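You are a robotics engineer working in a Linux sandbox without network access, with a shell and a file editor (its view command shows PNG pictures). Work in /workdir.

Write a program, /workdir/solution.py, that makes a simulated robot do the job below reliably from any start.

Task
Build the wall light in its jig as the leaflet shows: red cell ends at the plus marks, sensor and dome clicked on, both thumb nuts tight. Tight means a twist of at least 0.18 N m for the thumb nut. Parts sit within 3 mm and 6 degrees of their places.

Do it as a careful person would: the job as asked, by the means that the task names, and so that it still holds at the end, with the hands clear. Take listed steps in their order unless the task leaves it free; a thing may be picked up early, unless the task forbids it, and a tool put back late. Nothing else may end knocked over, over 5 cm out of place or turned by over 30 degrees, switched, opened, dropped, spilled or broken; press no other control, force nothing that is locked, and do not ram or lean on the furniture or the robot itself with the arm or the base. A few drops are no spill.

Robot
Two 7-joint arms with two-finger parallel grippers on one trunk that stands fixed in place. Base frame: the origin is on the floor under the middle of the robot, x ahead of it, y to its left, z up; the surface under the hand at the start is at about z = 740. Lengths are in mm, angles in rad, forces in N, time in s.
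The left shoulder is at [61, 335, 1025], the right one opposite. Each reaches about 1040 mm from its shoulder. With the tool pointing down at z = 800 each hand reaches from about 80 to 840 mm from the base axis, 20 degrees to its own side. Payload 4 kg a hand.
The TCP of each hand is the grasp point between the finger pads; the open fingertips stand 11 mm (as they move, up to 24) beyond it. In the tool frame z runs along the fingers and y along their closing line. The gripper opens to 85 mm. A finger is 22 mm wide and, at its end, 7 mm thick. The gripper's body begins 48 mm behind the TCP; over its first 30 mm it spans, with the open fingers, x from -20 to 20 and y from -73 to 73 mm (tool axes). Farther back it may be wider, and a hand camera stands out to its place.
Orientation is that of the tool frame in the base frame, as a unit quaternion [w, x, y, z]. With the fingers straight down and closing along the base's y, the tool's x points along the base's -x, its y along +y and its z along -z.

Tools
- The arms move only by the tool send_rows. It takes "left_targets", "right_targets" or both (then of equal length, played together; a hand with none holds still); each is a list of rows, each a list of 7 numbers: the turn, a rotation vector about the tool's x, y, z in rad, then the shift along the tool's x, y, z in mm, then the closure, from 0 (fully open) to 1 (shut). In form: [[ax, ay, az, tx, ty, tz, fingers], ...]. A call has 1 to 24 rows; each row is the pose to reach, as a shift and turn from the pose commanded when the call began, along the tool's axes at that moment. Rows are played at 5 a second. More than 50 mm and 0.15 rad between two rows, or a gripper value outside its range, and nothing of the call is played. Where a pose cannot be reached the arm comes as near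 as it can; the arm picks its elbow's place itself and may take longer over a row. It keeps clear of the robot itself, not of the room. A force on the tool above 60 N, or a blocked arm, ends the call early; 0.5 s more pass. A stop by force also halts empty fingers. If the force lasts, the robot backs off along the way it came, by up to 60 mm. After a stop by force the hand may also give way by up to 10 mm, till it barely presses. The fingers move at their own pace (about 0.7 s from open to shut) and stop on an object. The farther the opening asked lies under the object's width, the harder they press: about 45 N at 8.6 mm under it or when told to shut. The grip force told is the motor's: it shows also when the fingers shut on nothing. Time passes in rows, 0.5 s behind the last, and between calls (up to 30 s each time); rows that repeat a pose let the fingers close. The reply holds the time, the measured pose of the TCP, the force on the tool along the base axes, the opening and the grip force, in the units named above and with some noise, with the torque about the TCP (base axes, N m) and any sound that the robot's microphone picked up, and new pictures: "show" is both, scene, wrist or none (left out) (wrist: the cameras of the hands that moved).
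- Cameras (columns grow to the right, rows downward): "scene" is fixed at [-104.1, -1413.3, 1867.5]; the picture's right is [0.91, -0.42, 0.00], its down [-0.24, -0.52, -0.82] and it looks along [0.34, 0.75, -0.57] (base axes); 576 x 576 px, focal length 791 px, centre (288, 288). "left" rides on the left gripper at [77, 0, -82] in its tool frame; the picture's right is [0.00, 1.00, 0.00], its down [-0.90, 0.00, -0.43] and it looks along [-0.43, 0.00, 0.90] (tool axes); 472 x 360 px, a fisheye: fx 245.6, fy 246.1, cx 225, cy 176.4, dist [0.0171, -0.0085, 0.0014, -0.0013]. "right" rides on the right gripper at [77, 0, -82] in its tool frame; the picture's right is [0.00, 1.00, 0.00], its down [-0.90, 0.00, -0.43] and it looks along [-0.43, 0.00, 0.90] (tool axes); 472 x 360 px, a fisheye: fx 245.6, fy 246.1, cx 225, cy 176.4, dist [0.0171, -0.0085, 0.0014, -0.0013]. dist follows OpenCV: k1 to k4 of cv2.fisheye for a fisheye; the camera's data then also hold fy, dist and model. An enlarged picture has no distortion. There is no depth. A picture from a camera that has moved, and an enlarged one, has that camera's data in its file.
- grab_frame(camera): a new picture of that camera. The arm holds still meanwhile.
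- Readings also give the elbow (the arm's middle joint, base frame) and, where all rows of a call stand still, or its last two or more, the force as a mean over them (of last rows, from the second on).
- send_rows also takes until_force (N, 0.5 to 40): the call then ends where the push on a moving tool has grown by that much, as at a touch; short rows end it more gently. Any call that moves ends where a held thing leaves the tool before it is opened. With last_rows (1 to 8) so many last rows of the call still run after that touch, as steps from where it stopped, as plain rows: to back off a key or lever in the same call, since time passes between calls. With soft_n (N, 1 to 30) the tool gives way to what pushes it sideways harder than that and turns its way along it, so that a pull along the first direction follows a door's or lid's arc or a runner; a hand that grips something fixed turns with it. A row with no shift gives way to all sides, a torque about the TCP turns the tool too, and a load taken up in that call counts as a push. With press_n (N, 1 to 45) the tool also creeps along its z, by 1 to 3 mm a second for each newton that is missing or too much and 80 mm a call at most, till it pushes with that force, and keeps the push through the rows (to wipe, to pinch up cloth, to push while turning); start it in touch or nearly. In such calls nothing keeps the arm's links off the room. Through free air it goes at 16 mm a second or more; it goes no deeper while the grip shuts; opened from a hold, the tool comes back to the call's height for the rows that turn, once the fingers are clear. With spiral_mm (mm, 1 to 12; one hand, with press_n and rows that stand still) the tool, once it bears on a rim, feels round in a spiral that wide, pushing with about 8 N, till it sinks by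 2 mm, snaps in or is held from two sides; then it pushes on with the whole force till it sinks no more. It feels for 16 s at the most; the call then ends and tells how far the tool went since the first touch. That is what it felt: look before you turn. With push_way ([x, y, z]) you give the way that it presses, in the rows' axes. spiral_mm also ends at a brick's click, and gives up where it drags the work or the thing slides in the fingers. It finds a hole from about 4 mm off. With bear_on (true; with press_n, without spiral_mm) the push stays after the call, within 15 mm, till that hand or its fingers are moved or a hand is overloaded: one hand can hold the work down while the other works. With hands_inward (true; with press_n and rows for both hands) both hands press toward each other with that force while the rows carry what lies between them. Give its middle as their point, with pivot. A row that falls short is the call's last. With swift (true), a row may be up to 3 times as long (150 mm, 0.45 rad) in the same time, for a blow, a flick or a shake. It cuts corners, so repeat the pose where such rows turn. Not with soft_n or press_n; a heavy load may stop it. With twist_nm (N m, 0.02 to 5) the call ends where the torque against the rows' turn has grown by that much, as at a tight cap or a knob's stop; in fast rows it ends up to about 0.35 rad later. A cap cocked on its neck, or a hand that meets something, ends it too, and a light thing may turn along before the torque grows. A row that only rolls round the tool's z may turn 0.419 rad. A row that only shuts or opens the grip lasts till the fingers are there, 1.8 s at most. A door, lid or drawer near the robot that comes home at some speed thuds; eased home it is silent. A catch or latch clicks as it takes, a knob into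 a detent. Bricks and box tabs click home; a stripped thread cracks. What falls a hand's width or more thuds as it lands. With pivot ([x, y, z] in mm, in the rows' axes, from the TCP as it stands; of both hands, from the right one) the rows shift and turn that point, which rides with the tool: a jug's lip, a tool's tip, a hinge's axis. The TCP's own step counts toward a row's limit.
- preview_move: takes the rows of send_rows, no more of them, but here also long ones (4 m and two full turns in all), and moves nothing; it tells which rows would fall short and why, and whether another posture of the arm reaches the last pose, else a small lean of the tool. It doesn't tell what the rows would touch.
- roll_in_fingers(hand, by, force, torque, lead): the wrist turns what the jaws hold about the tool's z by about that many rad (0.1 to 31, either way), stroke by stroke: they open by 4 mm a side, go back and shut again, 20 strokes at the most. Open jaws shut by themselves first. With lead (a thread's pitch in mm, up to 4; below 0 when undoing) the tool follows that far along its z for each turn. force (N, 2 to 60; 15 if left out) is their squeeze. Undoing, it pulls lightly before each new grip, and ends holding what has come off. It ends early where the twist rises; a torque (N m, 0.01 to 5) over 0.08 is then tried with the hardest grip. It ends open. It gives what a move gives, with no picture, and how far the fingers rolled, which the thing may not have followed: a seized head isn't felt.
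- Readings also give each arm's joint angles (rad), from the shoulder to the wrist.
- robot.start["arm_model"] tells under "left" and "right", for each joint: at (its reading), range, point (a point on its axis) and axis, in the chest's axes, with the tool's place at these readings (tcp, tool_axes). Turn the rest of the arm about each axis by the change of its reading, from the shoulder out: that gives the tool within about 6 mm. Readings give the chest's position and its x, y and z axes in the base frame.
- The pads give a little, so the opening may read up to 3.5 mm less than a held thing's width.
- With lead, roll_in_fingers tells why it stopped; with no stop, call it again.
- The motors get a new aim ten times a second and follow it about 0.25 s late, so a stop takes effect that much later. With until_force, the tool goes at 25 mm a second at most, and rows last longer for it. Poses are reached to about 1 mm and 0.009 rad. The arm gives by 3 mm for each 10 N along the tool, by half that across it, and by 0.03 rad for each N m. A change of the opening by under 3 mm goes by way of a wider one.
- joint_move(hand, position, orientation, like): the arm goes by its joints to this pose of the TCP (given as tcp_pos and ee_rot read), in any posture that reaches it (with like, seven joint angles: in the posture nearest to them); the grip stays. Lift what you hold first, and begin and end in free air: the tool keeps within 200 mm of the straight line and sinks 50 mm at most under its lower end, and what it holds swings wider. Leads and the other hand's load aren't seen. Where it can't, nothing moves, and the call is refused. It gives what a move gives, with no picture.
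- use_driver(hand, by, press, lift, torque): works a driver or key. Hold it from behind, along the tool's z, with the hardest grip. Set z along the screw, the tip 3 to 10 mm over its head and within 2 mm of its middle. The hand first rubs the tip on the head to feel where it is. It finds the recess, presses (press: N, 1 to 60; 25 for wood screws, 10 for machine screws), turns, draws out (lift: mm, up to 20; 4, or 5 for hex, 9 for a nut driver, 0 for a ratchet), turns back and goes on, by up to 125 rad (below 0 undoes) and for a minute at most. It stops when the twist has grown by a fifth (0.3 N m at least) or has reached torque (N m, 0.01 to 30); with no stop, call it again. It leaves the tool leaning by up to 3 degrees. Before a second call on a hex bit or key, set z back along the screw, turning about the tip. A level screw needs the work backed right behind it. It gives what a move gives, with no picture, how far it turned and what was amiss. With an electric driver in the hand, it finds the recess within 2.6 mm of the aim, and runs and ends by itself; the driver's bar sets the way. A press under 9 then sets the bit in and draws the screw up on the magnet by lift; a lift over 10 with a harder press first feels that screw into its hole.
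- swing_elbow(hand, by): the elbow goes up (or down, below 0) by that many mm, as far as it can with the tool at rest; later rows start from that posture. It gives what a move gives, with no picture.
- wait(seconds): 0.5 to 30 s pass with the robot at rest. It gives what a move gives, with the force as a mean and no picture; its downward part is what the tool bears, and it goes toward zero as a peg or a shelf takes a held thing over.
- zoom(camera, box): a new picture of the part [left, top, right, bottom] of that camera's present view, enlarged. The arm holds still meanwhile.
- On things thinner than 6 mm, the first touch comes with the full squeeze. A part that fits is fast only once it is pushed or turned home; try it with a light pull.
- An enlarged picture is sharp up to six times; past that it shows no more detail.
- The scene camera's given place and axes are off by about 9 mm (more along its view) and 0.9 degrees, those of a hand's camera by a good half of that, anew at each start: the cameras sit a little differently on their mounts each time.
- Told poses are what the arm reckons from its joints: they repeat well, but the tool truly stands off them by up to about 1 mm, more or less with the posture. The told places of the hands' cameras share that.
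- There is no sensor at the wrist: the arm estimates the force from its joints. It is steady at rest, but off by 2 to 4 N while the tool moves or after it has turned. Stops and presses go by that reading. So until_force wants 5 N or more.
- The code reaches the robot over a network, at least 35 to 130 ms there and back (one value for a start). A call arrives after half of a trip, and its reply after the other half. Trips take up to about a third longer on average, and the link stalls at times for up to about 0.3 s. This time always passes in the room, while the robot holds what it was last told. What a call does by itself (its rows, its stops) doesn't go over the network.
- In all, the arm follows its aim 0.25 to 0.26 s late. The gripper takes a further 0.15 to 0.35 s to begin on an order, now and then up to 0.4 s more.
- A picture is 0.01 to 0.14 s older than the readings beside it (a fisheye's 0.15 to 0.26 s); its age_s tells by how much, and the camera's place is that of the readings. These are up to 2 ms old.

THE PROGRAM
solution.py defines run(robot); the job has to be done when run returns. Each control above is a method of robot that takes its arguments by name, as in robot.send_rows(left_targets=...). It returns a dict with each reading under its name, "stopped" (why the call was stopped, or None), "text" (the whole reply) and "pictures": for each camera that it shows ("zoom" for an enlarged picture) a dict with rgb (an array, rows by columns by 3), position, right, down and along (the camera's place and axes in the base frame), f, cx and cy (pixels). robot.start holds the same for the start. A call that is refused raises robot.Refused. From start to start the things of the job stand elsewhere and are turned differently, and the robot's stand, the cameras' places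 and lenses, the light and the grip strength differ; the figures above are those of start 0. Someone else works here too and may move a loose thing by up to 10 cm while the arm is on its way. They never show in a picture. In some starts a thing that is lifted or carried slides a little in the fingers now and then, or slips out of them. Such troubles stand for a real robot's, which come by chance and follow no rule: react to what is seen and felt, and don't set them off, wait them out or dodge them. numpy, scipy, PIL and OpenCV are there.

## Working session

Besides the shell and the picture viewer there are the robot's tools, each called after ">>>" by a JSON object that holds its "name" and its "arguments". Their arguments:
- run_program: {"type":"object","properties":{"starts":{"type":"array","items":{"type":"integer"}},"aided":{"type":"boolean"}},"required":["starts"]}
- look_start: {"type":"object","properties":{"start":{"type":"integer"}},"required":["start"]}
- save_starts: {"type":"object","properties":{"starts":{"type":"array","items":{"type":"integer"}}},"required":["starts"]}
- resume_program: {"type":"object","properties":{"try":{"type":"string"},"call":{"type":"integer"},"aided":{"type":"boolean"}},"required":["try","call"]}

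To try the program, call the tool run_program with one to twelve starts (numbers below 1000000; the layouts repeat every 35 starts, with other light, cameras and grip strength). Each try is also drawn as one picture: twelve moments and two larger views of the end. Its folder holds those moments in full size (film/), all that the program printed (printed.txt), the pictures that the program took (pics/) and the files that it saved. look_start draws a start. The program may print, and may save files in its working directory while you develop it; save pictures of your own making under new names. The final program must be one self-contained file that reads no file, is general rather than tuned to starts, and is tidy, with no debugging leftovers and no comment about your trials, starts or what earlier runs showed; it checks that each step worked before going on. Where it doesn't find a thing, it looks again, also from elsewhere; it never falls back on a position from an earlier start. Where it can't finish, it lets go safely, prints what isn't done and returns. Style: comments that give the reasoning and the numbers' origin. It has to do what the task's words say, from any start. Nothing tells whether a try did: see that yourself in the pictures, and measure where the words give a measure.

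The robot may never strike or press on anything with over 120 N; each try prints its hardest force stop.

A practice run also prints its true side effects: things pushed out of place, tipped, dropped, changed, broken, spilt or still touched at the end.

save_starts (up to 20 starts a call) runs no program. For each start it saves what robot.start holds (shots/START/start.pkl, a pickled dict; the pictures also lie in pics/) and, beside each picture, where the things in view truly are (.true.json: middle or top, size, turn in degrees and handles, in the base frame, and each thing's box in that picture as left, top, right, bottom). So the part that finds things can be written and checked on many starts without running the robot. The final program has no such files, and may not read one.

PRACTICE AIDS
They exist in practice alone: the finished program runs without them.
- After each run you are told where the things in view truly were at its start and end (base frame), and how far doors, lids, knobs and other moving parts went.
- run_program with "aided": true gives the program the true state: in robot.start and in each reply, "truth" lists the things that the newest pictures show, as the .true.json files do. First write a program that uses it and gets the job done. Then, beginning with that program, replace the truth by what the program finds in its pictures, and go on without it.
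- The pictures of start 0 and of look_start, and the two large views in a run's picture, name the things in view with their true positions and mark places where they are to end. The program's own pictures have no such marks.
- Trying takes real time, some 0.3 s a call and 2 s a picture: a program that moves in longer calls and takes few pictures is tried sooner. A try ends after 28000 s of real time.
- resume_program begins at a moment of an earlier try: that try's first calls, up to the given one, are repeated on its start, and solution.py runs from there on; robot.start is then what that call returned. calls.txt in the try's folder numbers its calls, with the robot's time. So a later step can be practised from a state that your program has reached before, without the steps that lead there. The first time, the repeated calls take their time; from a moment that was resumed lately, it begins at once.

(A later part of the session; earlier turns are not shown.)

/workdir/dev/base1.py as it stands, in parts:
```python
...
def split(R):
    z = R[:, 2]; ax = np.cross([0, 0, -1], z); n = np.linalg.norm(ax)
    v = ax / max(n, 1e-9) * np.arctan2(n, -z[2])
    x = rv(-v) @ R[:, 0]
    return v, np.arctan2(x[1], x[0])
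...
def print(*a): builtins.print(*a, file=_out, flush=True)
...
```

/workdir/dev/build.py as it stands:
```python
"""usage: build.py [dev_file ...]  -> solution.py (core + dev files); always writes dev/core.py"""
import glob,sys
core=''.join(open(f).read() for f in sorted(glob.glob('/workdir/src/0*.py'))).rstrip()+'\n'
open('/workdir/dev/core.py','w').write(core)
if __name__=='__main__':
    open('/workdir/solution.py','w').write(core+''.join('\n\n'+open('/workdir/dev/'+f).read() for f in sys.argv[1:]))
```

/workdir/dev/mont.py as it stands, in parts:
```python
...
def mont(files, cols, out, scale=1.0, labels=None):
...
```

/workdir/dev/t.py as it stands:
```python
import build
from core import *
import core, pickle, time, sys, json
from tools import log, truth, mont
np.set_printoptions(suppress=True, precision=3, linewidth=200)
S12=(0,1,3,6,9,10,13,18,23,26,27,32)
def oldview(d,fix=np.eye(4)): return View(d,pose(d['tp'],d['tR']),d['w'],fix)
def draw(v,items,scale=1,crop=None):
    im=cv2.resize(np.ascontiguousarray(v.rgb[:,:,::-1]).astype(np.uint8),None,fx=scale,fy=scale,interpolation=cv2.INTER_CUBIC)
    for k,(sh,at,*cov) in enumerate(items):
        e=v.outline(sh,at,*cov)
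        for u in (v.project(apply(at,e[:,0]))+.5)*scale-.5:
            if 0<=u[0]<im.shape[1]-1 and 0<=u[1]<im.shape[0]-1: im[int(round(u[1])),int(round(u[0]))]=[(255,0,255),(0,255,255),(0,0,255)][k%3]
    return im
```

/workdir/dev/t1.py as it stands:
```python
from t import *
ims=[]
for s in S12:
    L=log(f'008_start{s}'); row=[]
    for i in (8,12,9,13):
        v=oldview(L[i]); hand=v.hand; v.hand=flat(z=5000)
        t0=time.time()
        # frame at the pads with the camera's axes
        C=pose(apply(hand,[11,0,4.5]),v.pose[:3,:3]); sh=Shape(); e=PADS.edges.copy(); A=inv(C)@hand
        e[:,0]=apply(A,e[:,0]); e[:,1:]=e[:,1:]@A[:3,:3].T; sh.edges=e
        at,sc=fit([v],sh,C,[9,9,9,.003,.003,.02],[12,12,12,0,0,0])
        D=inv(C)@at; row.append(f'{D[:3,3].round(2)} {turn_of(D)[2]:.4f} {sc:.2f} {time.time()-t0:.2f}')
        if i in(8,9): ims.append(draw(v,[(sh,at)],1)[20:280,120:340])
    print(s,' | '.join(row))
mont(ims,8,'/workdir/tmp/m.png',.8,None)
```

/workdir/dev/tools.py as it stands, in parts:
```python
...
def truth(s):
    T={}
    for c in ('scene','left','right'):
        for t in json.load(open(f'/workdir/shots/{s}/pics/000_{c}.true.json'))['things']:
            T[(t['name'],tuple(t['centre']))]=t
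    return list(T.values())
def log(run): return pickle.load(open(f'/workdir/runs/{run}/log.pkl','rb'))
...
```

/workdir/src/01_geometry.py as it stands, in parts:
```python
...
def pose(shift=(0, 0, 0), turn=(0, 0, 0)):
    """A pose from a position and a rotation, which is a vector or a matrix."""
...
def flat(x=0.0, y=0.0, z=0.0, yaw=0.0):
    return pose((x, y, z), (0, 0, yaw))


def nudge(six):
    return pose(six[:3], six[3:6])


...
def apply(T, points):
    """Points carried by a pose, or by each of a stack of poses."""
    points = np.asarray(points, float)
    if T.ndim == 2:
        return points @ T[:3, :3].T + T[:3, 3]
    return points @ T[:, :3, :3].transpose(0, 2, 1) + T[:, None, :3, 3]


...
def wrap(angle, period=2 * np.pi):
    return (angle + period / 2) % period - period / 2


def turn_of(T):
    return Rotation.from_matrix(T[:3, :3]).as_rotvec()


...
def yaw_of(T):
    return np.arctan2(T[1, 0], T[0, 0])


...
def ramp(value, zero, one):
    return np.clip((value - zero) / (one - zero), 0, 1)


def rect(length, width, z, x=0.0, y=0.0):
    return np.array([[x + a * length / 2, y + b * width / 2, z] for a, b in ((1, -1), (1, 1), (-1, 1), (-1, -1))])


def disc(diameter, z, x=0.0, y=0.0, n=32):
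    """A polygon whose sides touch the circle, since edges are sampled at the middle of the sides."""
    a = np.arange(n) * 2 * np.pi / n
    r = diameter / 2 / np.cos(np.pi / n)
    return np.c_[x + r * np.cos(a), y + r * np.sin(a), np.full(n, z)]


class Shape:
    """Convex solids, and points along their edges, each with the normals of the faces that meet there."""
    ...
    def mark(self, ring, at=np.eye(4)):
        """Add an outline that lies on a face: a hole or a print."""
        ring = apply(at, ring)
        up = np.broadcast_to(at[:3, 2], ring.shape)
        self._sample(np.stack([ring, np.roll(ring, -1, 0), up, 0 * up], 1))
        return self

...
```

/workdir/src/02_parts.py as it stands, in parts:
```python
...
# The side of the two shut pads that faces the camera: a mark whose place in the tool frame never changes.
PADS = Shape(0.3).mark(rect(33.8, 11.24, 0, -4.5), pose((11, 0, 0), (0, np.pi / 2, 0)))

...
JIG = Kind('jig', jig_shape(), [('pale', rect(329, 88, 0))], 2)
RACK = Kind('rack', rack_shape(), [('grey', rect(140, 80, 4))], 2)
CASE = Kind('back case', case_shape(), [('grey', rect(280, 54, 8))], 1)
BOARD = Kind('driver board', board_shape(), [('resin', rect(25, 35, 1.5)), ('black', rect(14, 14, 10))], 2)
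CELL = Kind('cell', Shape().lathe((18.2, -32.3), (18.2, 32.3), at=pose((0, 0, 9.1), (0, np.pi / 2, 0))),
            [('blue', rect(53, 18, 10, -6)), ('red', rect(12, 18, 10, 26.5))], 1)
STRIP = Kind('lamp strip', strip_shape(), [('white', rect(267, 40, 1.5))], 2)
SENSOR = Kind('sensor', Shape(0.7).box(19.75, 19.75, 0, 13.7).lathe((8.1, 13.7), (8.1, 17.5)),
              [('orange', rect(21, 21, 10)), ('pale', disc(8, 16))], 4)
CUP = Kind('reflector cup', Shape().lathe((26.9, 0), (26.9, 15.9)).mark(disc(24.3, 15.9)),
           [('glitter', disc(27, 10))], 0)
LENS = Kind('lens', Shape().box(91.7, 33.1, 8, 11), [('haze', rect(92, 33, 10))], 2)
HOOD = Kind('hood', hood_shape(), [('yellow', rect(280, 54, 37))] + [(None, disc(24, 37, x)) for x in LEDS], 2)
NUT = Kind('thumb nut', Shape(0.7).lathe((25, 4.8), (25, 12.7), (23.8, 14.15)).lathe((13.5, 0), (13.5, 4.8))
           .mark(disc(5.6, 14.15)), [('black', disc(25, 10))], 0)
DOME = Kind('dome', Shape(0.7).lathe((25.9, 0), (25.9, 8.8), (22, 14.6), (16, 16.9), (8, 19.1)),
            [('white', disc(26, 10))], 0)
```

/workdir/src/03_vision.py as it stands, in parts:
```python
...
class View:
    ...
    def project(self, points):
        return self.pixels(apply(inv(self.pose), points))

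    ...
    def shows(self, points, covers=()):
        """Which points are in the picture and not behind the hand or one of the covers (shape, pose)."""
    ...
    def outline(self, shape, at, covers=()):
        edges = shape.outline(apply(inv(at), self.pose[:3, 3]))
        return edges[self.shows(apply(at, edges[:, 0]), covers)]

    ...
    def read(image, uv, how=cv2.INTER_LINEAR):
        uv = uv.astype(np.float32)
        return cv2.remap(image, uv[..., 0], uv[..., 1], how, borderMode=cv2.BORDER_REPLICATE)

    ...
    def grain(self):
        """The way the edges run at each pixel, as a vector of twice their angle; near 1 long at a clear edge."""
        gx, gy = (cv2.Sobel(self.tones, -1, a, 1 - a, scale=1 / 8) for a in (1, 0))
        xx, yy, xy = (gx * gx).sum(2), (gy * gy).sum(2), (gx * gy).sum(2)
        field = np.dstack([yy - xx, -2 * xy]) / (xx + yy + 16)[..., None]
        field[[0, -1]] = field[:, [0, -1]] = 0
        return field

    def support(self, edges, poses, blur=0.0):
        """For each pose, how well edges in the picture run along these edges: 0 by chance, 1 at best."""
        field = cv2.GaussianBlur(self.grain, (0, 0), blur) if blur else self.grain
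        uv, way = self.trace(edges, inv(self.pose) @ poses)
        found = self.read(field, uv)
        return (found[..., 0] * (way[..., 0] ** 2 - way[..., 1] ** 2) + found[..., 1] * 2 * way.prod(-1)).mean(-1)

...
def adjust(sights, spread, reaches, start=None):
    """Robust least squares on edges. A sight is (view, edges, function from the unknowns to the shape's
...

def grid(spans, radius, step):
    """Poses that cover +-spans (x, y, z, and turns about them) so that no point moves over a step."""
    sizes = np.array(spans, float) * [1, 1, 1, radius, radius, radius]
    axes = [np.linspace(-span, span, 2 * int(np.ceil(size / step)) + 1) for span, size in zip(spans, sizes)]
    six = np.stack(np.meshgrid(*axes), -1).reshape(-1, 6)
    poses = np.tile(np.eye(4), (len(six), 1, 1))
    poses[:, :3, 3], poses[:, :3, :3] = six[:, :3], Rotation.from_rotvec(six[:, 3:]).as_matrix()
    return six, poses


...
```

```bash
cd /workdir/src; python - <<'E'
s=open('03_vision.py').read()
a=s.index('def grid('); 
s=s[:a]+'''def search(seen, guess, spans):
    """The nudge within +-spans (shifts, then turns) with most support: from a coarse grid to ever finer
    ones round the dozen best."""
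    radius = max(norm(edges[:, 0], axis=1).max() for _, edges in seen)
    lever = np.repeat([1, radius], 3)
    scales = [view.scale(apply(guess, edges[:, 0])) for view, edges in seen]
    step = 2 / max(scales)
    while np.prod(2 * np.ceil(spans * lever / step) + 1) > 1500:
        step *= 1.2
    best, counts = np.zeros((1, 6)), np.ceil(spans * lever / step)
    while True:
        steps = np.stack(np.meshgrid(*[np.arange(-n, n + 1) for n in counts]), -1).reshape(-1, 6)
        six = np.unique((best[:, None] + steps * np.minimum(step / lever, spans)).reshape(-1, 6).round(6), axis=0)
        poses = np.tile(np.eye(4), (len(six), 1, 1))
        poses[:, :3, 3], poses[:, :3, :3] = six[:, :3], Rotation.from_rotvec(six[:, 3:]).as_matrix()
        score = sum(len(edges) * view.support(edges[::len(edges) // 150 + 1], guess @ poses, 0.35 * step * scale)
                    for (view, edges), scale in zip(seen, scales))
        best = six[np.argsort(-score)[:12]]
        if step * max(scales) < 2:
            return best[0]
        step, counts = step / 2, np.minimum(counts, 1)


def fit(views, shape, guess, spread, spans=None, covers=()):
    """The pose near `guess` at which the shape best fits the views, and the support that it has there.
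    With `spans` a search comes first, since the edges alone pull only from a few pixels off."""
    def outlines(at):
        found = [(view, view.outline(shape, at, covers)) for view in views]
        return [(view, edges) for view, edges in found if len(edges) >= 12]
    seen, x = outlines(guess), np.zeros(6)
    if seen and spans is not None:
        x = search(seen, guess, np.array(spans, float))
        seen = outlines(guess @ nudge(x))
    if not seen:
        return guess, 0.0
    sights = [(view, edges, lambda y, T=inv(view.pose) @ guess: T @ nudge(y)) for view, edges in seen]
    at = guess @ nudge(adjust(sights, spread, (5, 4, 3, 2, 2), x))
    return at, np.average([view.support(edges, at[None])[0] for view, edges in seen],
                          weights=[len(edges) for _, edges in seen])


'''
s=s.replace("field = np.dstack([yy - xx, -2 * xy]) / (xx + yy + 16)[..., None]","field = np.dstack([yy - xx, -2 * xy]) / (cv2.dilate(xx + yy, None) + 9)[..., None]")
open('03_vision.py','w').write(s)
s=open('02_parts.py').read()
s=s.replace("PADS = Shape(0.3).mark(rect(33.8, 11.24, 0, -4.5), pose((11, 0, 0), (0, np.pi / 2, 0)))","""PAD_SIDE = pose((11, 0, 4.5), (0, np.pi / 2, 0))
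PADS = Shape(0.3).mark(rect(33.8, 11.24, 0)).mark(rect(33.8, 1.5, 0))""")
open('02_parts.py','w').write(s)
E
cd ../dev; sed -i 's/A=inv(C)@hand/A=inv(C)@hand@PAD_SIDE/' t1.py; python t1.py
```

```text
0 [ -1.29  -2.79 -10.63] -0.0036 0.56 0.09 | [ -2.11  -2.56 -10.25] -0.0037 0.57 0.08 | [3.82 0.89 3.47] 0.0010 0.66 0.07 | [ 2.15 -0.4   2.41] -0.0018 0.67 0.07
1 [-5.17  4.26 -2.67] 0.0052 0.64 0.08 | [-4.83  5.66 -3.32] 0.0042 0.55 0.07 | [-4.24  1.2  -1.85] -0.0114 0.75 0.08 | [-4.77  3.52 -0.23] -0.0127 0.75 0.08
3 [ 5.03 -0.82 -9.89] 0.0124 0.56 0.08 | [ 5.19  0.35 -8.85] 0.0122 0.57 0.08 | [-4.4  -1.98  5.08] -0.0040 0.64 0.08 | [-5.79 -0.42  5.02] -0.0028 0.67 0.08
6 [ 4.63  3.17 11.86] 0.0087 0.69 0.08 | [  3.77 -16.58  -0.72] 0.0040 0.34 0.08 | [-0.95 -4.94 -6.75] 0.0049 0.66 0.08 | [-3.08 -4.27 -6.49] 0.0055 0.64 0.08
9 [-1.05 -0.57 -5.45] -0.0002 0.58 0.08 | [ -7.95 -12.68   9.19] 0.0004 0.26 0.08 | [ 4.85  0.62 -0.4 ] 0.0034 0.65 0.08 | [ 3.94 -0.5  -0.99] 0.0038 0.65 0.08
10 [ 3.22  1.34 -1.28] 0.0014 0.62 0.08 | [ 2.81  2.04 -1.02] -0.0012 0.63 0.08 | [ 5.66 -5.52  3.81] 0.0059 0.66 0.09 | [ 3.57 -5.05  3.65] 0.0001 0.66 0.08
13 [5.64 4.02 4.5 ] 0.0078 0.66 0.08 | [5.76 5.14 5.51] 0.0050 0.67 0.08 | [4.29 0.78 0.93] -0.0004 0.66 0.07 | [2.58 2.87 1.66] -0.0034 0.66 0.09
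18 [ 0.7   1.04 -9.72] -0.0101 0.60 0.08 | [ 0.43  0.85 -9.93] -0.0056 0.62 0.08 | [ 0.39  0.68 -4.77] -0.0033 0.64 0.07 | [-0.64 -1.62 -5.52] -0.0043 0.62 0.07
23 [ -2.     5.47 -10.54] 0.0069 0.54 0.08 | [-2.37  6.47 -9.27] -0.0012 0.56 0.07 | [-1.27 -5.61 -8.79] -0.0042 0.61 0.08 | [-2.87 -4.15 -8.04] -0.0061 0.59 0.08
26 [1.73 2.63 1.77] 0.0053 0.60 0.08 | [2.73 2.57 1.38] 0.0045 0.63 0.08 | [  2.88  -5.15 -11.11] 0.0006 0.62 0.09 | [ 7.15  4.9  16.1 ] -0.0035 0.42 0.07
27 [-1.43 -1.04  0.75] -0.0009 0.68 0.08 | [-12.27 -10.38  11.39] -0.0016 0.21 0.08 | [-4.64 -2.61 -2.85] -0.0062 0.64 0.07 | [-3.37 -0.99 -2.55] -0.0080 0.69 0.08
32 [  0.3    2.89 -15.1 ] -0.0011 0.63 0.08 | [  0.     4.18 -12.94] -0.0054 0.70 0.08 | [ 2.81  0.89 -0.12] -0.0076 0.70 0.08 | [ 0.94  1.46 -0.38] -0.0017 0.70 0.08
```

View /workdir/tmp/m.png

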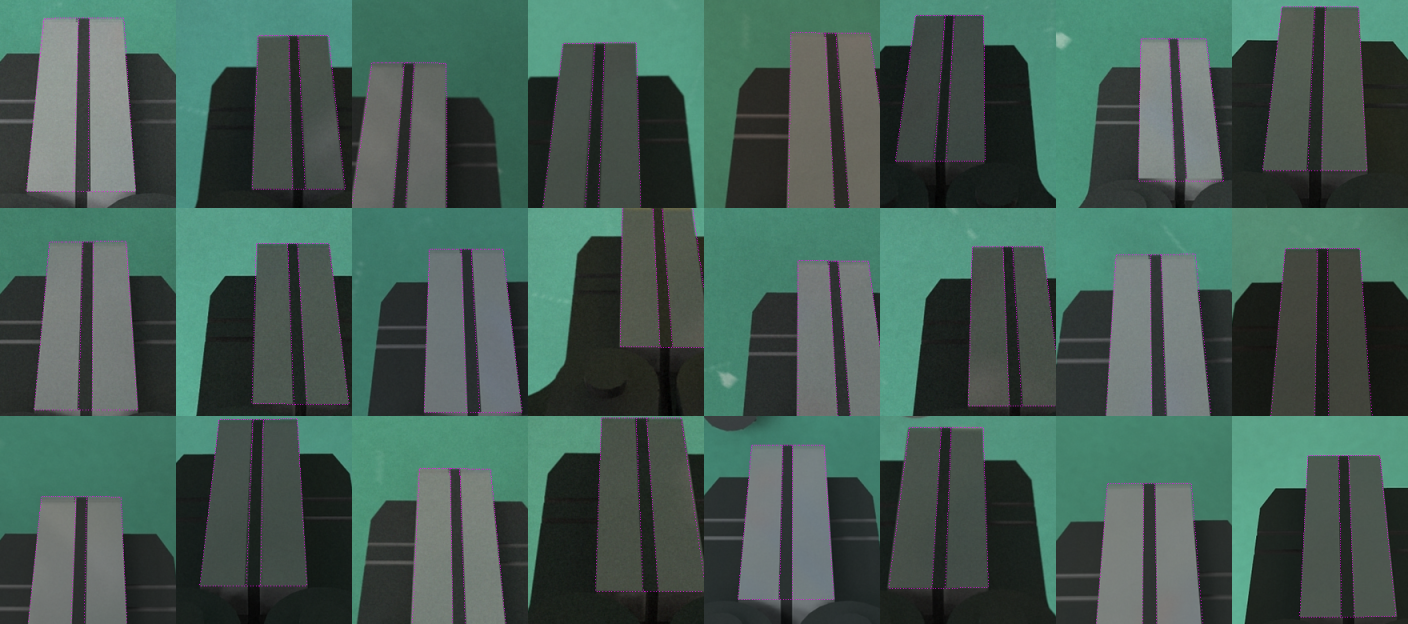

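```bash
cd /workdir/dev; python - <<'E'
from t import *
for s in (0,1):
    L=log(f'008_start{s}')
    for side in ('left','right'):
        for i,d in enumerate(L):
            if d['side']==side:
                v=oldview(d); M=inv(v.hand)@v.told; print(s,side,i,d['tag'],M[:3,3],turn_of(M).round(4),d.get('age_s'),d['cx'],d['cy'],d['f'])
E
```

```text
0 left 0 start [ 76.8   0.2 -82.6] [-0.348 -0.347  1.541] 0.184 225.0 176.4 245.6
0 left 2 survey [ 77.1     0.435 -82.701] [-0.349 -0.348  1.542] 0.179 225.0 176.4 245.6
0 left 4 survey [ 77.      0.435 -82.701] [-0.349 -0.347  1.542] 0.193 225.0 176.4 245.6
0 left 6 survey [ 76.61    0.171 -82.896] [-0.348 -0.346  1.542] 0.194 225.0 176.4 245.6
0 left 8 fingers [ 76.738   0.017 -82.897] [-0.348 -0.346  1.542] 0.184 238.1 -63.2 990.1
0 left 10 survey [ 76.933  -0.612 -82.692] [-0.351 -0.349  1.542] 0.184 225.0 176.4 245.6
0 left 12 fingers [ 76.933  -0.712 -82.692] [-0.351 -0.349  1.542] 0.183 238.1 -63.2 990.1
0 right 1 start [ 75.738   0.9   -80.852] [-0.347 -0.347  1.542] 0.178 225.0 176.4 245.6
0 right 3 survey [ 75.962  -0.137 -80.749] [-0.349 -0.346  1.542] 0.18 225.0 176.4 245.6
0 right 5 survey [ 75.723   0.149 -80.598] [-0.349 -0.349  1.542] 0.204 225.0 176.4 245.6
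0 right 7 survey [ 76.579   1.045 -80.714] [-0.349 -0.349  1.541] 0.205 225.0 176.4 245.6
0 right 9 fingers [ 76.579   1.045 -80.714] [-0.349 -0.349  1.541] 0.194 244.9 -61.7 966.6
0 right 11 survey [ 77.738  -0.356 -80.556] [-0.349 -0.35   1.541] 0.194 225.0 176.4 245.6
0 right 13 fingers [ 77.838  -0.356 -80.656] [-0.348 -0.35   1.54 ] 0.194 244.9 -61.7 966.6
1 left 0 start [ 77.5  -0.3 -83.1] [-0.349 -0.348  1.543] 0.208 225.0 176.4 245.6
1 left 2 survey [ 77.3    -0.334 -83.101] [-0.349 -0.347  1.544] 0.211 225.0 176.4 245.6
1 left 4 survey [ 77.466  -0.234 -82.946] [-0.35  -0.348  1.543] 0.224 225.0 176.4 245.6
1 left 6 survey [ 77.516  -0.058 -82.855] [-0.349 -0.347  1.543] 0.217 225.0 176.4 245.6
1 left 8 fingers [ 77.581  -0.135 -82.854] [-0.349 -0.347  1.543] 0.2 233.5 -63.2 990.1
1 left 10 survey [ 76.567   0.467 -83.246] [-0.348 -0.351  1.543] 0.223 225.0 176.4 245.6
1 left 12 fingers [ 76.667   0.567 -83.246] [-0.348 -0.351  1.543] 0.206 233.5 -63.2 990.1
1 right 1 start [ 77.9   0.9 -81. ] [-0.349 -0.348  1.543] 0.197 225.0 176.4 245.6
1 right 3 survey [ 77.676   0.811 -80.511] [-0.348 -0.347  1.544] 0.194 225.0 176.4 245.6
1 right 5 survey [ 77.799   0.756 -80.7  ] [-0.348 -0.348  1.544] 0.226 225.0 176.4 245.6
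1 right 7 survey [ 78.17    0.059 -80.547] [-0.349 -0.349  1.543] 0.209 225.0 176.4 245.6
1 right 9 fingers [ 78.311   0.072 -80.547] [-0.349 -0.349  1.543] 0.202 244.7 -73.6 969.7
1 right 11 survey [ 76.023  -0.426 -80.299] [-0.35  -0.351  1.542] 0.226 225.0 176.4 245.6
1 right 13 fingers [ 76.023  -0.426 -80.299] [-0.35  -0.352  1.542] 0.209 244.7 -73.6 969.7
```

```bash
cd /workdir/dev; cat >> t.py <<'E'
NOM=pose([77,0,-82],Rotation.from_matrix(np.array([[0,1,0],[-.903,0,-.43],[-.43,0,.903]]).T).as_matrix())
def padfix(d):
    v=oldview(d); hand=v.told@inv(NOM); v.hand=flat(z=5000)
    C=pose(apply(hand,[11,0,4.5]),v.pose[:3,:3]); sh=Shape(); e=PADS.edges.copy(); A=inv(C)@hand@PAD_SIDE
    e[:,0]=apply(A,e[:,0]); e[:,1:]=e[:,1:]@A[:3,:3].T; sh.edges=e
    at,sc=fit([v],sh,C,[9,9,9,.003,.003,.02],[10,10,16,0,0,0])
    return inv(v.told)@C@inv(at)@v.told
E
cat > t2.py <<'E'
from t import *
RES=2.
X,Y=np.meshgrid(np.arange(180,1000,RES),np.arange(-700,760,RES),indexing='ij')
def mosaic(views,z):
    P=np.dstack([X,Y,np.full_like(X,z)]); tot=0; ws=1e-30
    for v in views:
        C=P[::4,::4]; ok=v.shows(C.reshape(-1,3)).reshape(C.shape[:2]).astype(np.uint8)
        ok=cv2.resize(cv2.erode(ok,None),None,fx=4,fy=4,interpolation=cv2.INTER_NEAREST)[:X.shape[0],:X.shape[1]]
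        r,g,b=v.rgb.transpose(2,0,1); m=(g>1.3*r+5)&(g>b); gain=100/np.median(g[m])
        d=P-v.pose[:3,3]; w=ok*(d[...,2]**2/(d**2).sum(-1)**1.5*300)**10
        tot=tot+v.read(v.rgb,v.project(P))*gain*w[...,None]; ws=ws+w
    return tot/ws[...,None]
if __name__=='__main__':
  ims=[]
  for s in map(int,sys.argv[1:]):
    L=log(f'008_start{s}'); fix={'left':padfix(L[8]),'right':padfix(L[9])}
    V=[oldview(d,fix[d['side']]) for d in L[:8]]
    t0=time.time(); m=mosaic(V,750); print(time.time()-t0)
    ims.append(np.clip(m[:,:,::-1],0,255).astype(np.uint8))
  mont(ims,2,'/workdir/tmp/m.png',1,sys.argv[1:])
E
python t2.py 0 3 9 18 27 32
```

```text
0.4700431823730469
0.41248464584350586
0.37816905975341797
0.38216423988342285
0.3698251247406006
0.3713257312774658
```

View /workdir/tmp/m.png

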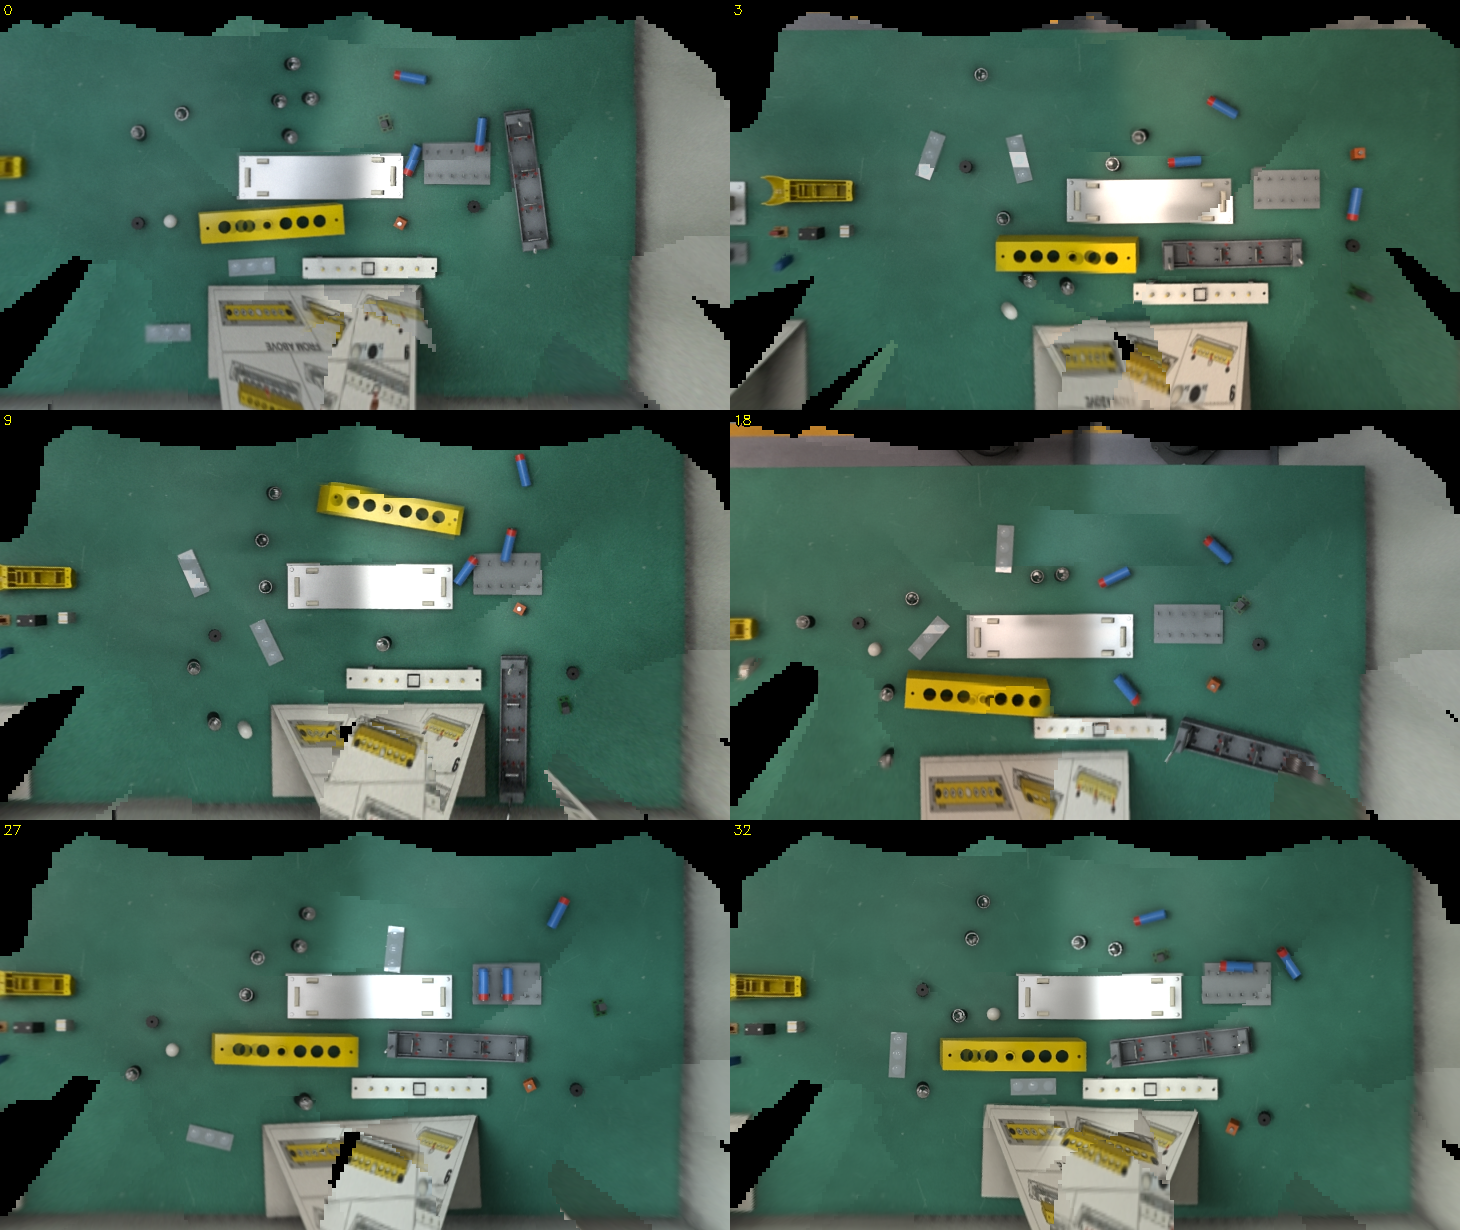

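```bash
cd /workdir/dev; cat > t3.py <<'E'
from t2 import *
M={}
for s in S12:
    L=log(f'008_start{s}'); fix={'left':padfix(L[8]),'right':padfix(L[9])}
    M[s]=mosaic([oldview(d,fix[d['side']]) for d in L[:8]],750).astype(np.float32)
pickle.dump(M,open('../tmp/mos.pkl','wb'))
pts={'back case':[(x,y) for x in(-82,-13,55) for y in(-10,0,10)],'lamp strip':[(50,0),(-50,0),(112,0),(-112,0)],'lithium cell':[(0,0),(5,0),(-5,0)],'triple lens':[(0,0),(20,0),(-20,0),(35,0),(-35,0)],'sensor block':[(6,6),(-6,-6),(6,-6),(-6,6)],'light hood':[(112,0),(-112,0)]}
acc={}
crops={}
for s in S12:
    m=M[s]
    for t in truth(s):
        c=t['centre']; i,j=int((c[0]-180)/2),int((c[1]+700)/2)
        if t['name'] in('driver board','sensor block','reflector cup'): crops.setdefault(t['name'],{})[s]=np.clip(m[i-14:i+14,j-14:j+14,::-1]*1.3,0,255).astype(np.uint8)
        for p in pts.get(t['name'],[]):
            q=apply(flat(*c,np.radians(t['yaw'])),[*p,0]); acc.setdefault(t['name'],[]).append(m[int(round((q[0]-180)/2)),int(round((q[1]+700)/2))])
    a=m[60:300:7,150:600:7].reshape(-1,3); acc.setdefault('table',[]).extend(a[(a[:,1]>1.3*a[:,0])&(a[:,1]>a[:,2]*1.03)])
for k,a in acc.items():
    a=np.array(a); r,g,b=a.T; P=lambda v:np.percentile(v,[2,15,50,85,98]).round(2)
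    print(k,'med',np.median(a,0).round(),'L',P(a.mean(1)).round(),'g-r',P((g-r)/(g+r+10)),'g-b',P((g-b)/(g+b+10)))
ims=[cv2.resize(c,None,fx=4,fy=4,interpolation=cv2.INTER_NEAREST) for k in crops for c in crops[k].values()]
print({k:list(v) for k,v in crops.items()})
mont(ims,12,'/workdir/tmp/m.png',1,None)
E
python t3.py
```

```text
back case med [108. 114. 117.] L [ 81. 103. 113. 126. 144.] g-r [-0.02  0.01  0.03  0.04  0.05] g-b [-0.03 -0.02 -0.01 -0.    0.02]
light hood med [185. 161.  26.] L [ 29.  82. 129. 160. 184.] g-r [-0.11 -0.07 -0.06 -0.05  0.07] g-b [0.29 0.48 0.67 0.79 0.87]
lamp strip med [222. 223. 212.] L [188. 206. 220. 234. 279.] g-r [-0.04 -0.01  0.    0.01  0.02] g-b [0.   0.01 0.03 0.03 0.05]
lithium cell med [ 69. 114. 173.] L [ 93. 104. 119. 134. 163.] g-r [0.16 0.19 0.23 0.29 0.31] g-b [-0.24 -0.22 -0.19 -0.17 -0.16]
triple lens med [133. 143. 145.] L [124. 130. 141. 161. 207.] g-r [-0.    0.02  0.04  0.05  0.06] g-b [-0.03 -0.02 -0.01  0.01  0.01]
sensor block med [146.  87.  56.] L [ 59.  78.  98. 116. 132.] g-r [-0.33 -0.3  -0.24 -0.17 -0.12] g-b [0.08 0.12 0.18 0.3  0.34]
table med [ 57. 101.  86.] L [ 55.  72.  81.  91. 106.] g-r [0.17 0.22 0.25 0.29 0.31] g-b [0.05 0.06 0.08 0.09 0.11]
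{'driver board': [0, 1, 3, 6, 9, 10, 13, 18, 23, 26, 27, 32], 'reflector cup': [0, 1, 3, 6, 9, 10, 13, 18, 23, 26, 27, 32], 'sensor block': [0, 1, 3, 6, 9, 10, 13, 18, 23, 26, 27, 32]}
```

View /workdir/tmp/m.png

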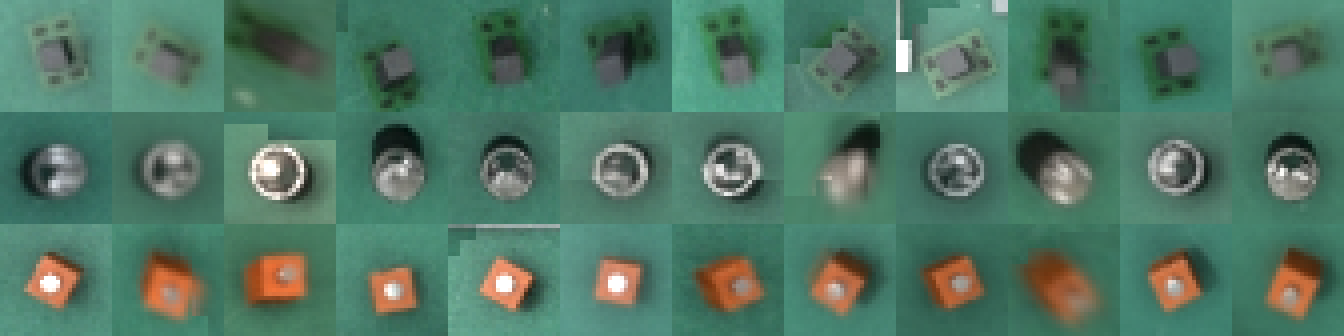

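```bash
cd /workdir/src; cat > 04_find.py <<'E'
# ---------------------------------------------------------------------------------- finding things

class Thing:
    """A thing on the bench. Its pose is None while its whereabouts are unknown."""

    def __init__(self, kind, at=None, score=0.0):
        self.kind, self.pose, self.score = kind, at, score

    @property
    def middle(self):
        return apply(self.pose, (0, 0, self.kind.height / 2))

    def covers(self, point, margin=0.0):
        hull = cv2.convexHull(apply(self.pose, self.kind.corners)[:, :2].astype(np.float32))
        return cv2.pointPolygonTest(hull, (float(point[0]), float(point[1])), True) > -margin


class Chart:
    """A grid over a part of the bench: rows run along x, columns along y."""

    def __init__(self, low, high, cell):
        self.low, self.cell = np.array(low[:2], float), cell
        self.size = tuple(4 * np.ceil((high[:2] - self.low) / cell / 4).astype(int))

    def points(self, z):
        return np.dstack([np.moveaxis(np.indices(self.size), 0, -1) * self.cell + self.low, np.full(self.size, z)])

    def fill(self, image, points, value):
        corners = ((points[:, :2] - self.low) / self.cell * 16)[:, ::-1].round().astype(np.int32)
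        cv2.fillConvexPoly(image, cv2.convexHull(corners), float(value), shift=4)

    def read(self, image, points):
        cells = np.clip(((points[..., :2] - self.low) / self.cell).round().astype(int), 0, np.array(self.size) - 1)
        return image[cells[..., 0], cells[..., 1]]


def top_view(views, chart, z):
    """The views as one picture of the plane at height z, each spot taken from those that see it nearest and
    steepest. The mat serves as a colour card, which undoes exposure and colour cast."""
    points = chart.points(z)
    total, weights = np.zeros(points.shape), np.full(chart.size, 1e-30)
    for view in views:
        seen = view.shows(points[::4, ::4].reshape(-1, 3)).reshape(chart.size[0] // 4, -1)
        seen = cv2.erode(seen.astype(np.uint8), None).repeat(4, 0).repeat(4, 1)
        r, g, b = view.rgb.transpose(2, 0, 1)
        mat = (g > 1.3 * r + 5) & (g > b)
        gain = np.array([58, 100, 86]) / np.median(view.rgb[mat], 0) if mat.mean() > 0.02 else 1.0
        ray = points - view.pose[:3, 3]
        weight = seen * (300 * ray[..., 2] ** 2 / norm(ray, axis=2) ** 3) ** 10
        total += view.read(view.rgb, view.project(points)) * gain * weight[..., None]
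        weights += weight
    return (total / weights[..., None]).astype(np.float32)


def colours(top):
    """How far each spot of a top view has each colour. The mat reads warm -0.25, cool -0.07, light 81."""
    r, g, b = top.transpose(2, 0, 1)
    warm, cool, light = (r - g) / (r + g + 10), (b - g) / (b + g + 10), top.mean(2)
    plain = ramp(warm, -0.17, -0.1) * ramp(warm, 0.13, 0.07) * ramp(abs(cool), 0.14, 0.08)
    contrast = cv2.morphologyEx(light, cv2.MORPH_GRADIENT, np.ones((5, 5)))
    return {
        'mat': ramp(warm, -0.1, -0.17) * ramp(cool, 0.03, -0.01),
        'plain': plain,
        'black': plain * ramp(light, 115, 90) * (light > 0),
        'grey': plain * ramp(light, 175, 145) * (light > 0),
        'haze': plain * ramp(light, 100, 115),
        'pale': plain * ramp(light, 115, 140),
        'white': plain * ramp(light, 140, 175),
        'glitter': plain * ramp(contrast, 40, 80),
        'resin': ramp(warm, -0.08, -0.13) * ramp(cool, -0.09, -0.125),
        'yellow': ramp(cool, -0.2, -0.3) * ramp(warm, -0.05, 0) * ramp(warm, 0.2, 0.14),
        'orange': ramp(warm, 0.1, 0.16) * ramp(cool, -0.05, -0.1),
        'red': ramp(warm, 0.12, 0.22) * ramp(cool, -0.14, -0.08),
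        'blue': ramp(cool, 0.06, 0.13)}


def outlines_like(kind, maps, chart, count):
    """Up to `count` (score, x, y, yaw) where the kind's colours fill its outline and end there."""
    shrink = 2 if kind.radius > 60 else 1
    cell = chart.cell * shrink
    half = 2 * cell * np.ceil((kind.radius + 14) / cell / 2)
    stamp = Chart((-half, -half), (half, half), cell)
    names = {name for name, _ in kind.paint if name}
    rim = kind.paint[0][0] if kind.paint[0][0] in ('yellow', 'orange', 'blue') else 'plain'
    maps = {name: cv2.blur(maps[name], (shrink, shrink))[::shrink, ::shrink] for name in names | {rim}}
    turns = int(np.clip(kind.radius, 24, 90) / kind.ways) if kind.ways else 1
    yaws, scores = np.arange(turns) * 2 * np.pi / max(kind.ways, 1) / turns, []
    for yaw in yaws:
        patches = np.zeros(stamp.size, np.uint8)
        for k, (_, outline) in enumerate(kind.paint, 1):
            stamp.fill(patches, apply(flat(yaw=yaw), outline), k)
        away = cv2.distanceTransform((patches == 0).astype(np.uint8), cv2.DIST_L2, 3) * cell
        areas = [(name, patches == k, 1 / len(names)) for k, (name, _) in enumerate(kind.paint, 1) if name]
        areas.append((rim, (away > 3) & (away < 11), -1))
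        scores.append(sum(cv2.filter2D(maps[name], -1, area * (weight / area.sum())) for name, area, weight in areas))
    best, found = np.max(scores, 0), []
    while len(found) < count and best.max() > 0.2:
        i, j = np.unravel_index(best.argmax(), best.shape)
        found.append((best[i, j], *(chart.low + cell * np.array([i, j])), yaws[np.argmax([s[i, j] for s in scores])]))
        cv2.circle(best, (int(j), int(i)), int(max(18, kind.radius / 2) / cell), 0, -1)
    return found


def best_views(views, kind, at, count):
    """The views that show most of a thing, and largest."""
    points = apply(at, kind.shape.edges[::7, 0])
    worth = np.array([view.shows(points).mean() ** 3 * view.scale(points) for view in views])
    return [views[k] for k in np.argsort(-worth)[:count] if worth[k] > 0.5 * worth.max()]


def find_things(views, wanted, chart, table):
    """Things lying on the bench as they usually do, the likeliest first; `wanted` counts them by kind."""
    maps = functools.cache(lambda z: colours(top_view(views, chart, table + z)))
    found = []
    for kind, count in wanted.items():
        for score, x, y, yaw in outlines_like(kind, maps(37 if kind is HOOD else 10), chart, count + 2):
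            guess = flat(x, y, table + RESTS_AT.get(kind, 0), yaw)
            seen = best_views(views, kind, guess, 2)
            turn = min(0.5, 10 / kind.radius) * bool(kind.ways)
            # The case's outline doesn't tell which end has the board's bay; its inside does.
            at, support = max((fit(seen, kind.shape, guess @ flat(yaw=flip), (9, 9, 1, 0, 0, turn), (9, 9, 0, 0, 0, turn))
                               for flip in ((0, np.pi) if kind is CASE else (0,))), key=lambda result: result[1])
            if support > 0.2:
                found.append(Thing(kind, at, score + 2 * support))
    kept = []
    for thing in sorted(found, key=lambda thing: -thing.score):
        rivals = [other for other in kept if {other.kind, thing.kind} != {RACK, CELL}]
        if not any(other.covers(thing.middle) or thing.covers(other.middle) for other in rivals):
            kept.append(thing)
    return kept


E
python - <<'E'
s=open('/workdir/src/02_parts.py').read()
s=s.rstrip()+'''

KIT = {JIG: 1, RACK: 1, CASE: 1, BOARD: 1, CELL: 3, STRIP: 1, SENSOR: 1, CUP: 6, LENS: 2, HOOD: 1, NUT: 2, DOME: 1}
RESTS_AT = {JIG: 5, STRIP: 12}  # above the bench: the jig's frame is on top of its plate, the strip lies on two rests


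'''
open('/workdir/src/02_parts.py','w').write(s)
E
cd ../dev; cat > t4.py <<'E'
from t import *
NAMES={'back case':CASE,'light hood':HOOD,'lamp strip':STRIP,'lithium cell':CELL,'driver board':BOARD,'reflector cup':CUP,'triple lens':LENS,'sensor block':SENSOR,'sensor dome':DOME}
def report(s,found):
    T=truth(s); out=[]
    for k,n in KIT.items():
        f=[t for t in found if t.kind is k]; tt=[t for t in T if NAMES.get(t['name']) is k]
        err=[min([norm(t.middle[:2]-q['centre'][:2]) for t in f[:n]],default=999) for q in tt]
        bad='' if len(f)>=n and max(err,default=0)<6 else f'!!{len(f)},{max(err,default=0):.0f}'
        if k is CASE and f and tt and abs(wrap(yaw_of(f[0].pose)-np.radians(tt[0]['yaw'])))>.1: bad+='!!flip'
        out.append(f"{k.name.split()[-1][:4]} {f[:n][-1].score if f else 0:.1f}"+(f"/{f[n].score:.1f}" if len(f)>n else '')+bad)
    print(s,' '.join(out))
if __name__=='__main__':
  R={}
  for s in S12:
    L=log(f'008_start{s}'); fix={'left':padfix(L[8]),'right':padfix(L[9])}
    V=[oldview(d,fix[d['side']]) for d in L[:8]]
    t0=time.time(); found=find_things(V,KIT,Chart((200,-660),(1040,720),2),740); report(s,found)
    R[s]=[(t.kind.name,t.pose,t.score) for t in found]
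  print(time.time()-t0); pickle.dump(R,open('../tmp/found.pkl','wb'))
E
python t4.py
```

```text
0 jig 1.4 rack 1.4 case 1.3 boar 0.0!!0,999 cell 1.8 stri 1.7 sens 1.8 cup 1.6/1.5!!7,60 lens 2.1/1.5 hood 2.0 nut 1.9/1.6 dome 0.0!!0,0
1 jig 1.6 rack 1.5 case 1.2 boar 0.0!!0,999 cell 1.9 stri 1.5 sens 0.0!!0,999 cup 1.6/1.5!!8,179 lens 2.2/1.6 hood 1.9 nut 2.2/1.2 dome 0.0!!0,0
3 jig 1.5 rack 1.2 case 1.3 boar 0.0!!0,999 cell 2.0 stri 1.2 sens 0.0!!0,999 cup 1.4/1.2!!7,80 lens 2.3 hood 1.5 nut 2.0 dome 1.6
6 jig 1.5 rack 1.2 case 1.3 boar 1.2 cell 1.8 stri 1.6 sens 1.5 cup 1.5/1.2 lens 1.9/1.4 hood 1.9 nut 1.7 dome 1.7
9 jig 1.6 rack 1.4 case 1.2 boar 1.5 cell 1.8 stri 1.4 sens 1.8 cup 1.6/1.3 lens 2.1 hood 1.9 nut 2.1 dome 1.7
10 jig 1.5 rack 1.5 case 1.2 boar 1.2 cell 2.0 stri 1.5 sens 1.8 cup 1.7/1.6 lens 2.2/1.5!!3,6 hood 2.0 nut 2.1/1.8 dome 0.0!!0,0
13 jig 1.5 rack 1.2 case 1.3 boar 1.5 cell 2.1 stri 1.4 sens 0.0!!0,999 cup 1.5/1.4 lens 2.0 hood 1.6 nut 2.0/1.1 dome 1.6
18 jig 1.7 rack 1.6 case 1.1 boar 0.0!!0,999 cell 2.1 stri 1.5 sens 1.6/1.1 cup 1.5/1.1!!7,134 lens 2.2 hood 1.8/0.9 nut 2.0/1.6 dome 0.0!!0,0
23 jig 1.6 rack 1.3 case 1.3 boar 0.0!!0,999 cell 2.0 stri 1.7 sens 0.0!!0,999 cup 1.7/1.4 lens 1.9/1.4 hood 2.1 nut 2.1/1.1 dome 1.6
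26 jig 1.6 rack 1.3 case 1.3 boar 1.4 cell 2.0 stri 1.5 sens 0.0!!0,999 cup 1.4!!6,136 lens 2.4 hood 1.8 nut 1.9/1.5 dome 0.0!!0,0
27 jig 1.7 rack 1.3 case 1.4 boar 1.6 cell 2.1 stri 1.6 sens 1.7 cup 1.6/1.5!!7,68 lens 2.2!!2,6 hood 2.0 nut 2.1/1.7 dome 0.0!!0,0
32 jig 1.6 rack 1.3 case 1.3 boar 1.1 cell 1.8 stri 1.6 sens 0.0!!0,999 cup 1.7/1.6!!8,78 lens 2.3/1.4 hood 2.1 nut 1.8 dome 0.0!!0,0
6.672477722167969
```

```bash
cd /workdir/dev; python - <<'E'
s=open('/workdir/src/02_parts.py').read()
s=s.replace("[('glitter', disc(27, 10))]","[('plain', disc(27, 10)), ('glitter', disc(17, 10))]").replace("[('orange', rect(21, 21, 10)), ('pale', disc(8, 16))]","[('orange', rect(20, 20, 10)), (None, disc(9, 16))]")
open('/workdir/src/02_parts.py','w').write(s)
s=open('/workdir/src/04_find.py').read()
s=s.replace("np.ones((5, 5)))","np.ones((3, 3)))").replace("plain * ramp(contrast, 40, 80)","plain * ramp(contrast / (light + 60), 0.12, 0.3)").replace("turn = min(0.5, 10 / kind.radius) * bool(kind.ways)","turn = 11 / kind.radius * bool(kind.ways)")
open('/workdir/src/04_find.py','w').write(s)
E
cat > t5.py <<'E'
from t4 import *
for s in map(int,sys.argv[1:]):
    L=log(f'008_start{s}'); fix={'left':padfix(L[8]),'right':padfix(L[9])}
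    V=[oldview(d,fix[d['side']]) for d in L[:8]]; ch=Chart((200,-660),(1040,720),2); maps=colours(top_view(V,ch,750)); C=[]
    for kind in (BOARD,SENSOR,CUP,NUT,DOME):
        for sc,x,y,yaw in outlines_like(kind,maps,ch,KIT[kind]+4):
            g=flat(x,y,740,yaw); turn=11/kind.radius*bool(kind.ways); at,su=fit(best_views(V,kind,g,2),kind.shape,g,(9,9,1,0,0,turn),(9,9,0,0,0,turn))
            for c in C:
                if norm(c[0]-[x,y])<18: c[1].append(f'{kind.name.split()[-1]} {sc:.2f} {su:.2f}'); break
            else: C.append((np.array([x,y]),[f'{kind.name.split()[-1]} {sc:.2f} {su:.2f}']))
    for p,l in C:
        n=[t['name'].split()[-1] for t in truth(s) if norm(p-t['centre'][:2])<25]
        if not(n==['cup'] and len(l)==1): print(s,p,n,' | '.join(l))
    print('   cups',[l[0][4:] for p,l in C if len(l)==1 and l[0].startswith('cup')])
E
python t5.py 0 1 26 32
```

```text
0 [590. 246.] [] board 0.50 0.13 | cup 0.47 0.42 | nut 0.92 0.48
0 [ 624. -428.] [] board 0.50 0.16 | cup 0.48 0.52 | nut 0.94 0.60
0 [ 592. -660.] [] board 0.50 0.12 | nut 0.84 0.38
0 [426.  72.] ['board'] board 0.46 0.25 | cup 0.59 0.19 | nut 0.70 0.18
0 [ 444. -420.] ['cup'] board 0.41 0.16 | cup 0.84 0.49
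0 [626. 100.] ['block'] sensor 0.86 0.54
0 [ 970. -170.] [] sensor 0.41 0.06
0 [990.  54.] [] sensor 0.38 0.18
0 [ 382. -142.] ['cup'] cup 0.82 0.47 | nut 0.68 0.37
0 [ 454. -120.] ['cup'] cup 0.79 0.56 | nut 0.71 0.37
0 [ 622. -358.] [] cup 0.51 0.58 | dome 0.45 0.69
0 [708. 160.] [] dome 0.43 0.22
0 [ 502. -210.] [] dome 0.41 0.20
0 [722. -82.] [] dome 0.39 0.22
0 [498.  92.] [] dome 0.35 0.15
   cups ['0.93 0.52', '0.82 0.55', '0.82 0.56']
1 [440. 262.] ['board'] board 0.50 0.25 | cup 0.46 0.21 | nut 0.73 0.24
1 [540. 544.] [] board 0.50 0.12 | nut 0.94 0.62
1 [ 742. -202.] [] board 0.50 0.14 | nut 0.86 0.66
1 [ 598. -548.] [] board 0.46 0.17 | cup 0.50 0.32 | nut 0.70 0.25
1 [450.  42.] ['cup'] board 0.43 0.13 | cup 0.74 0.50 | nut 0.67 0.37
1 [774. 440.] ['block'] sensor 0.91 0.49
1 [840. 186.] [] sensor 0.49 0.15
1 [830. 160.] [] sensor 0.44 0.11
1 [ 590. -600.] [] sensor 0.36 0.19
1 [1002.  256.] [] sensor 0.31 0.14
1 [324. -84.] ['cup'] cup 0.92 0.50 | nut 0.66 0.37
1 [ 590. -470.] [] cup 0.62 0.43 | dome 0.46 0.36
1 [ 590. -336.] [] cup 0.50 0.55 | dome 0.44 0.71
1 [726. 114.] [] dome 0.46 0.21
1 [726. 362.] [] dome 0.41 0.23
1 [708. 116.] [] dome 0.40 0.18
   cups ['0.94 0.43', '0.93 0.54', '0.93 0.54', '0.80 0.47']
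26 [862. 420.] ['board'] board 0.70 0.34 | nut 0.72 0.28
26 [760. 540.] [] board 0.50 0.14 | nut 0.86 0.58
26 [ 572. -336.] [] board 0.50 0.12 | cup 0.49 0.43 | nut 0.97 0.48
26 [404. -44.] ['cup'] board 0.45 0.13 | cup 0.76 0.52 | nut 0.85 0.31
26 [446.  10.] ['cup'] board 0.42 0.10 | cup 0.78 0.54
26 [702. 634.] ['block'] sensor 0.91 0.38
26 [200.  38.] [] sensor 0.55 0.07
26 [200.  10.] [] sensor 0.49 0.13
26 [ 564. -574.] [] sensor 0.40 0.22
26 [ 640. -606.] [] sensor 0.39 0.20
26 [348. -76.] ['cup'] cup 0.71 0.53 | nut 0.76 0.36
26 [ 640. -472.] [] cup 0.66 0.38
26 [ 546. -232.] [] cup 0.59 0.53 | dome 0.38 0.61
26 [ 646. -538.] [] cup 0.53 0.18
26 [ 646. -558.] [] nut 0.69 0.17
26 [778. 360.] [] dome 0.45 0.24
26 [778. 116.] [] dome 0.42 0.18
26 [760. 362.] [] dome 0.37 0.24
26 [760. 114.] [] dome 0.35 0.22
   cups ['0.83 0.51', '0.80 0.53', '0.79 0.43', '0.66 0.38', '0.53 0.18']
32 [454. 160.] ['board'] board 0.63 0.26 | nut 0.65 0.22
32 [774. 366.] [] board 0.50 0.13 | cup 0.50 0.43 | nut 0.93 0.46
32 [ 518. -318.] [] board 0.49 0.15 | nut 0.92 0.53
32 [ 592. -560.] [] board 0.36 0.13 | cup 0.53 0.38 | dome 0.42 0.31
32 [ 572. -240.] ['cup'] board 0.36 0.12 | cup 0.85 0.49 | nut 0.62 0.47
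32 [794. 304.] ['block'] sensor 0.84 0.44
32 [ 510. -660.] [] sensor 0.54 0.26
32 [ 512. -578.] [] sensor 0.37 0.22
32 [ 512. -622.] [] sensor 0.36 0.23
32 [1020.  192.] [] sensor 0.32 0.11
32 [ 344. -194.] ['cup'] cup 0.74 0.43 | nut 0.60 0.38
32 [ 568. -172.] [] cup 0.55 0.44
32 [ 596. -640.] [] cup 0.49 0.18 | nut 0.62 0.18
32 [564. 190.] [] dome 0.49 0.14
32 [ 566. -110.] [] dome 0.45 0.23
32 [726. 262.] [] dome 0.42 0.16
32 [724.  18.] [] dome 0.41 0.14
   cups ['0.93 0.46', '0.92 0.49', '0.82 0.47', '0.76 0.53', '0.55 0.44']
```

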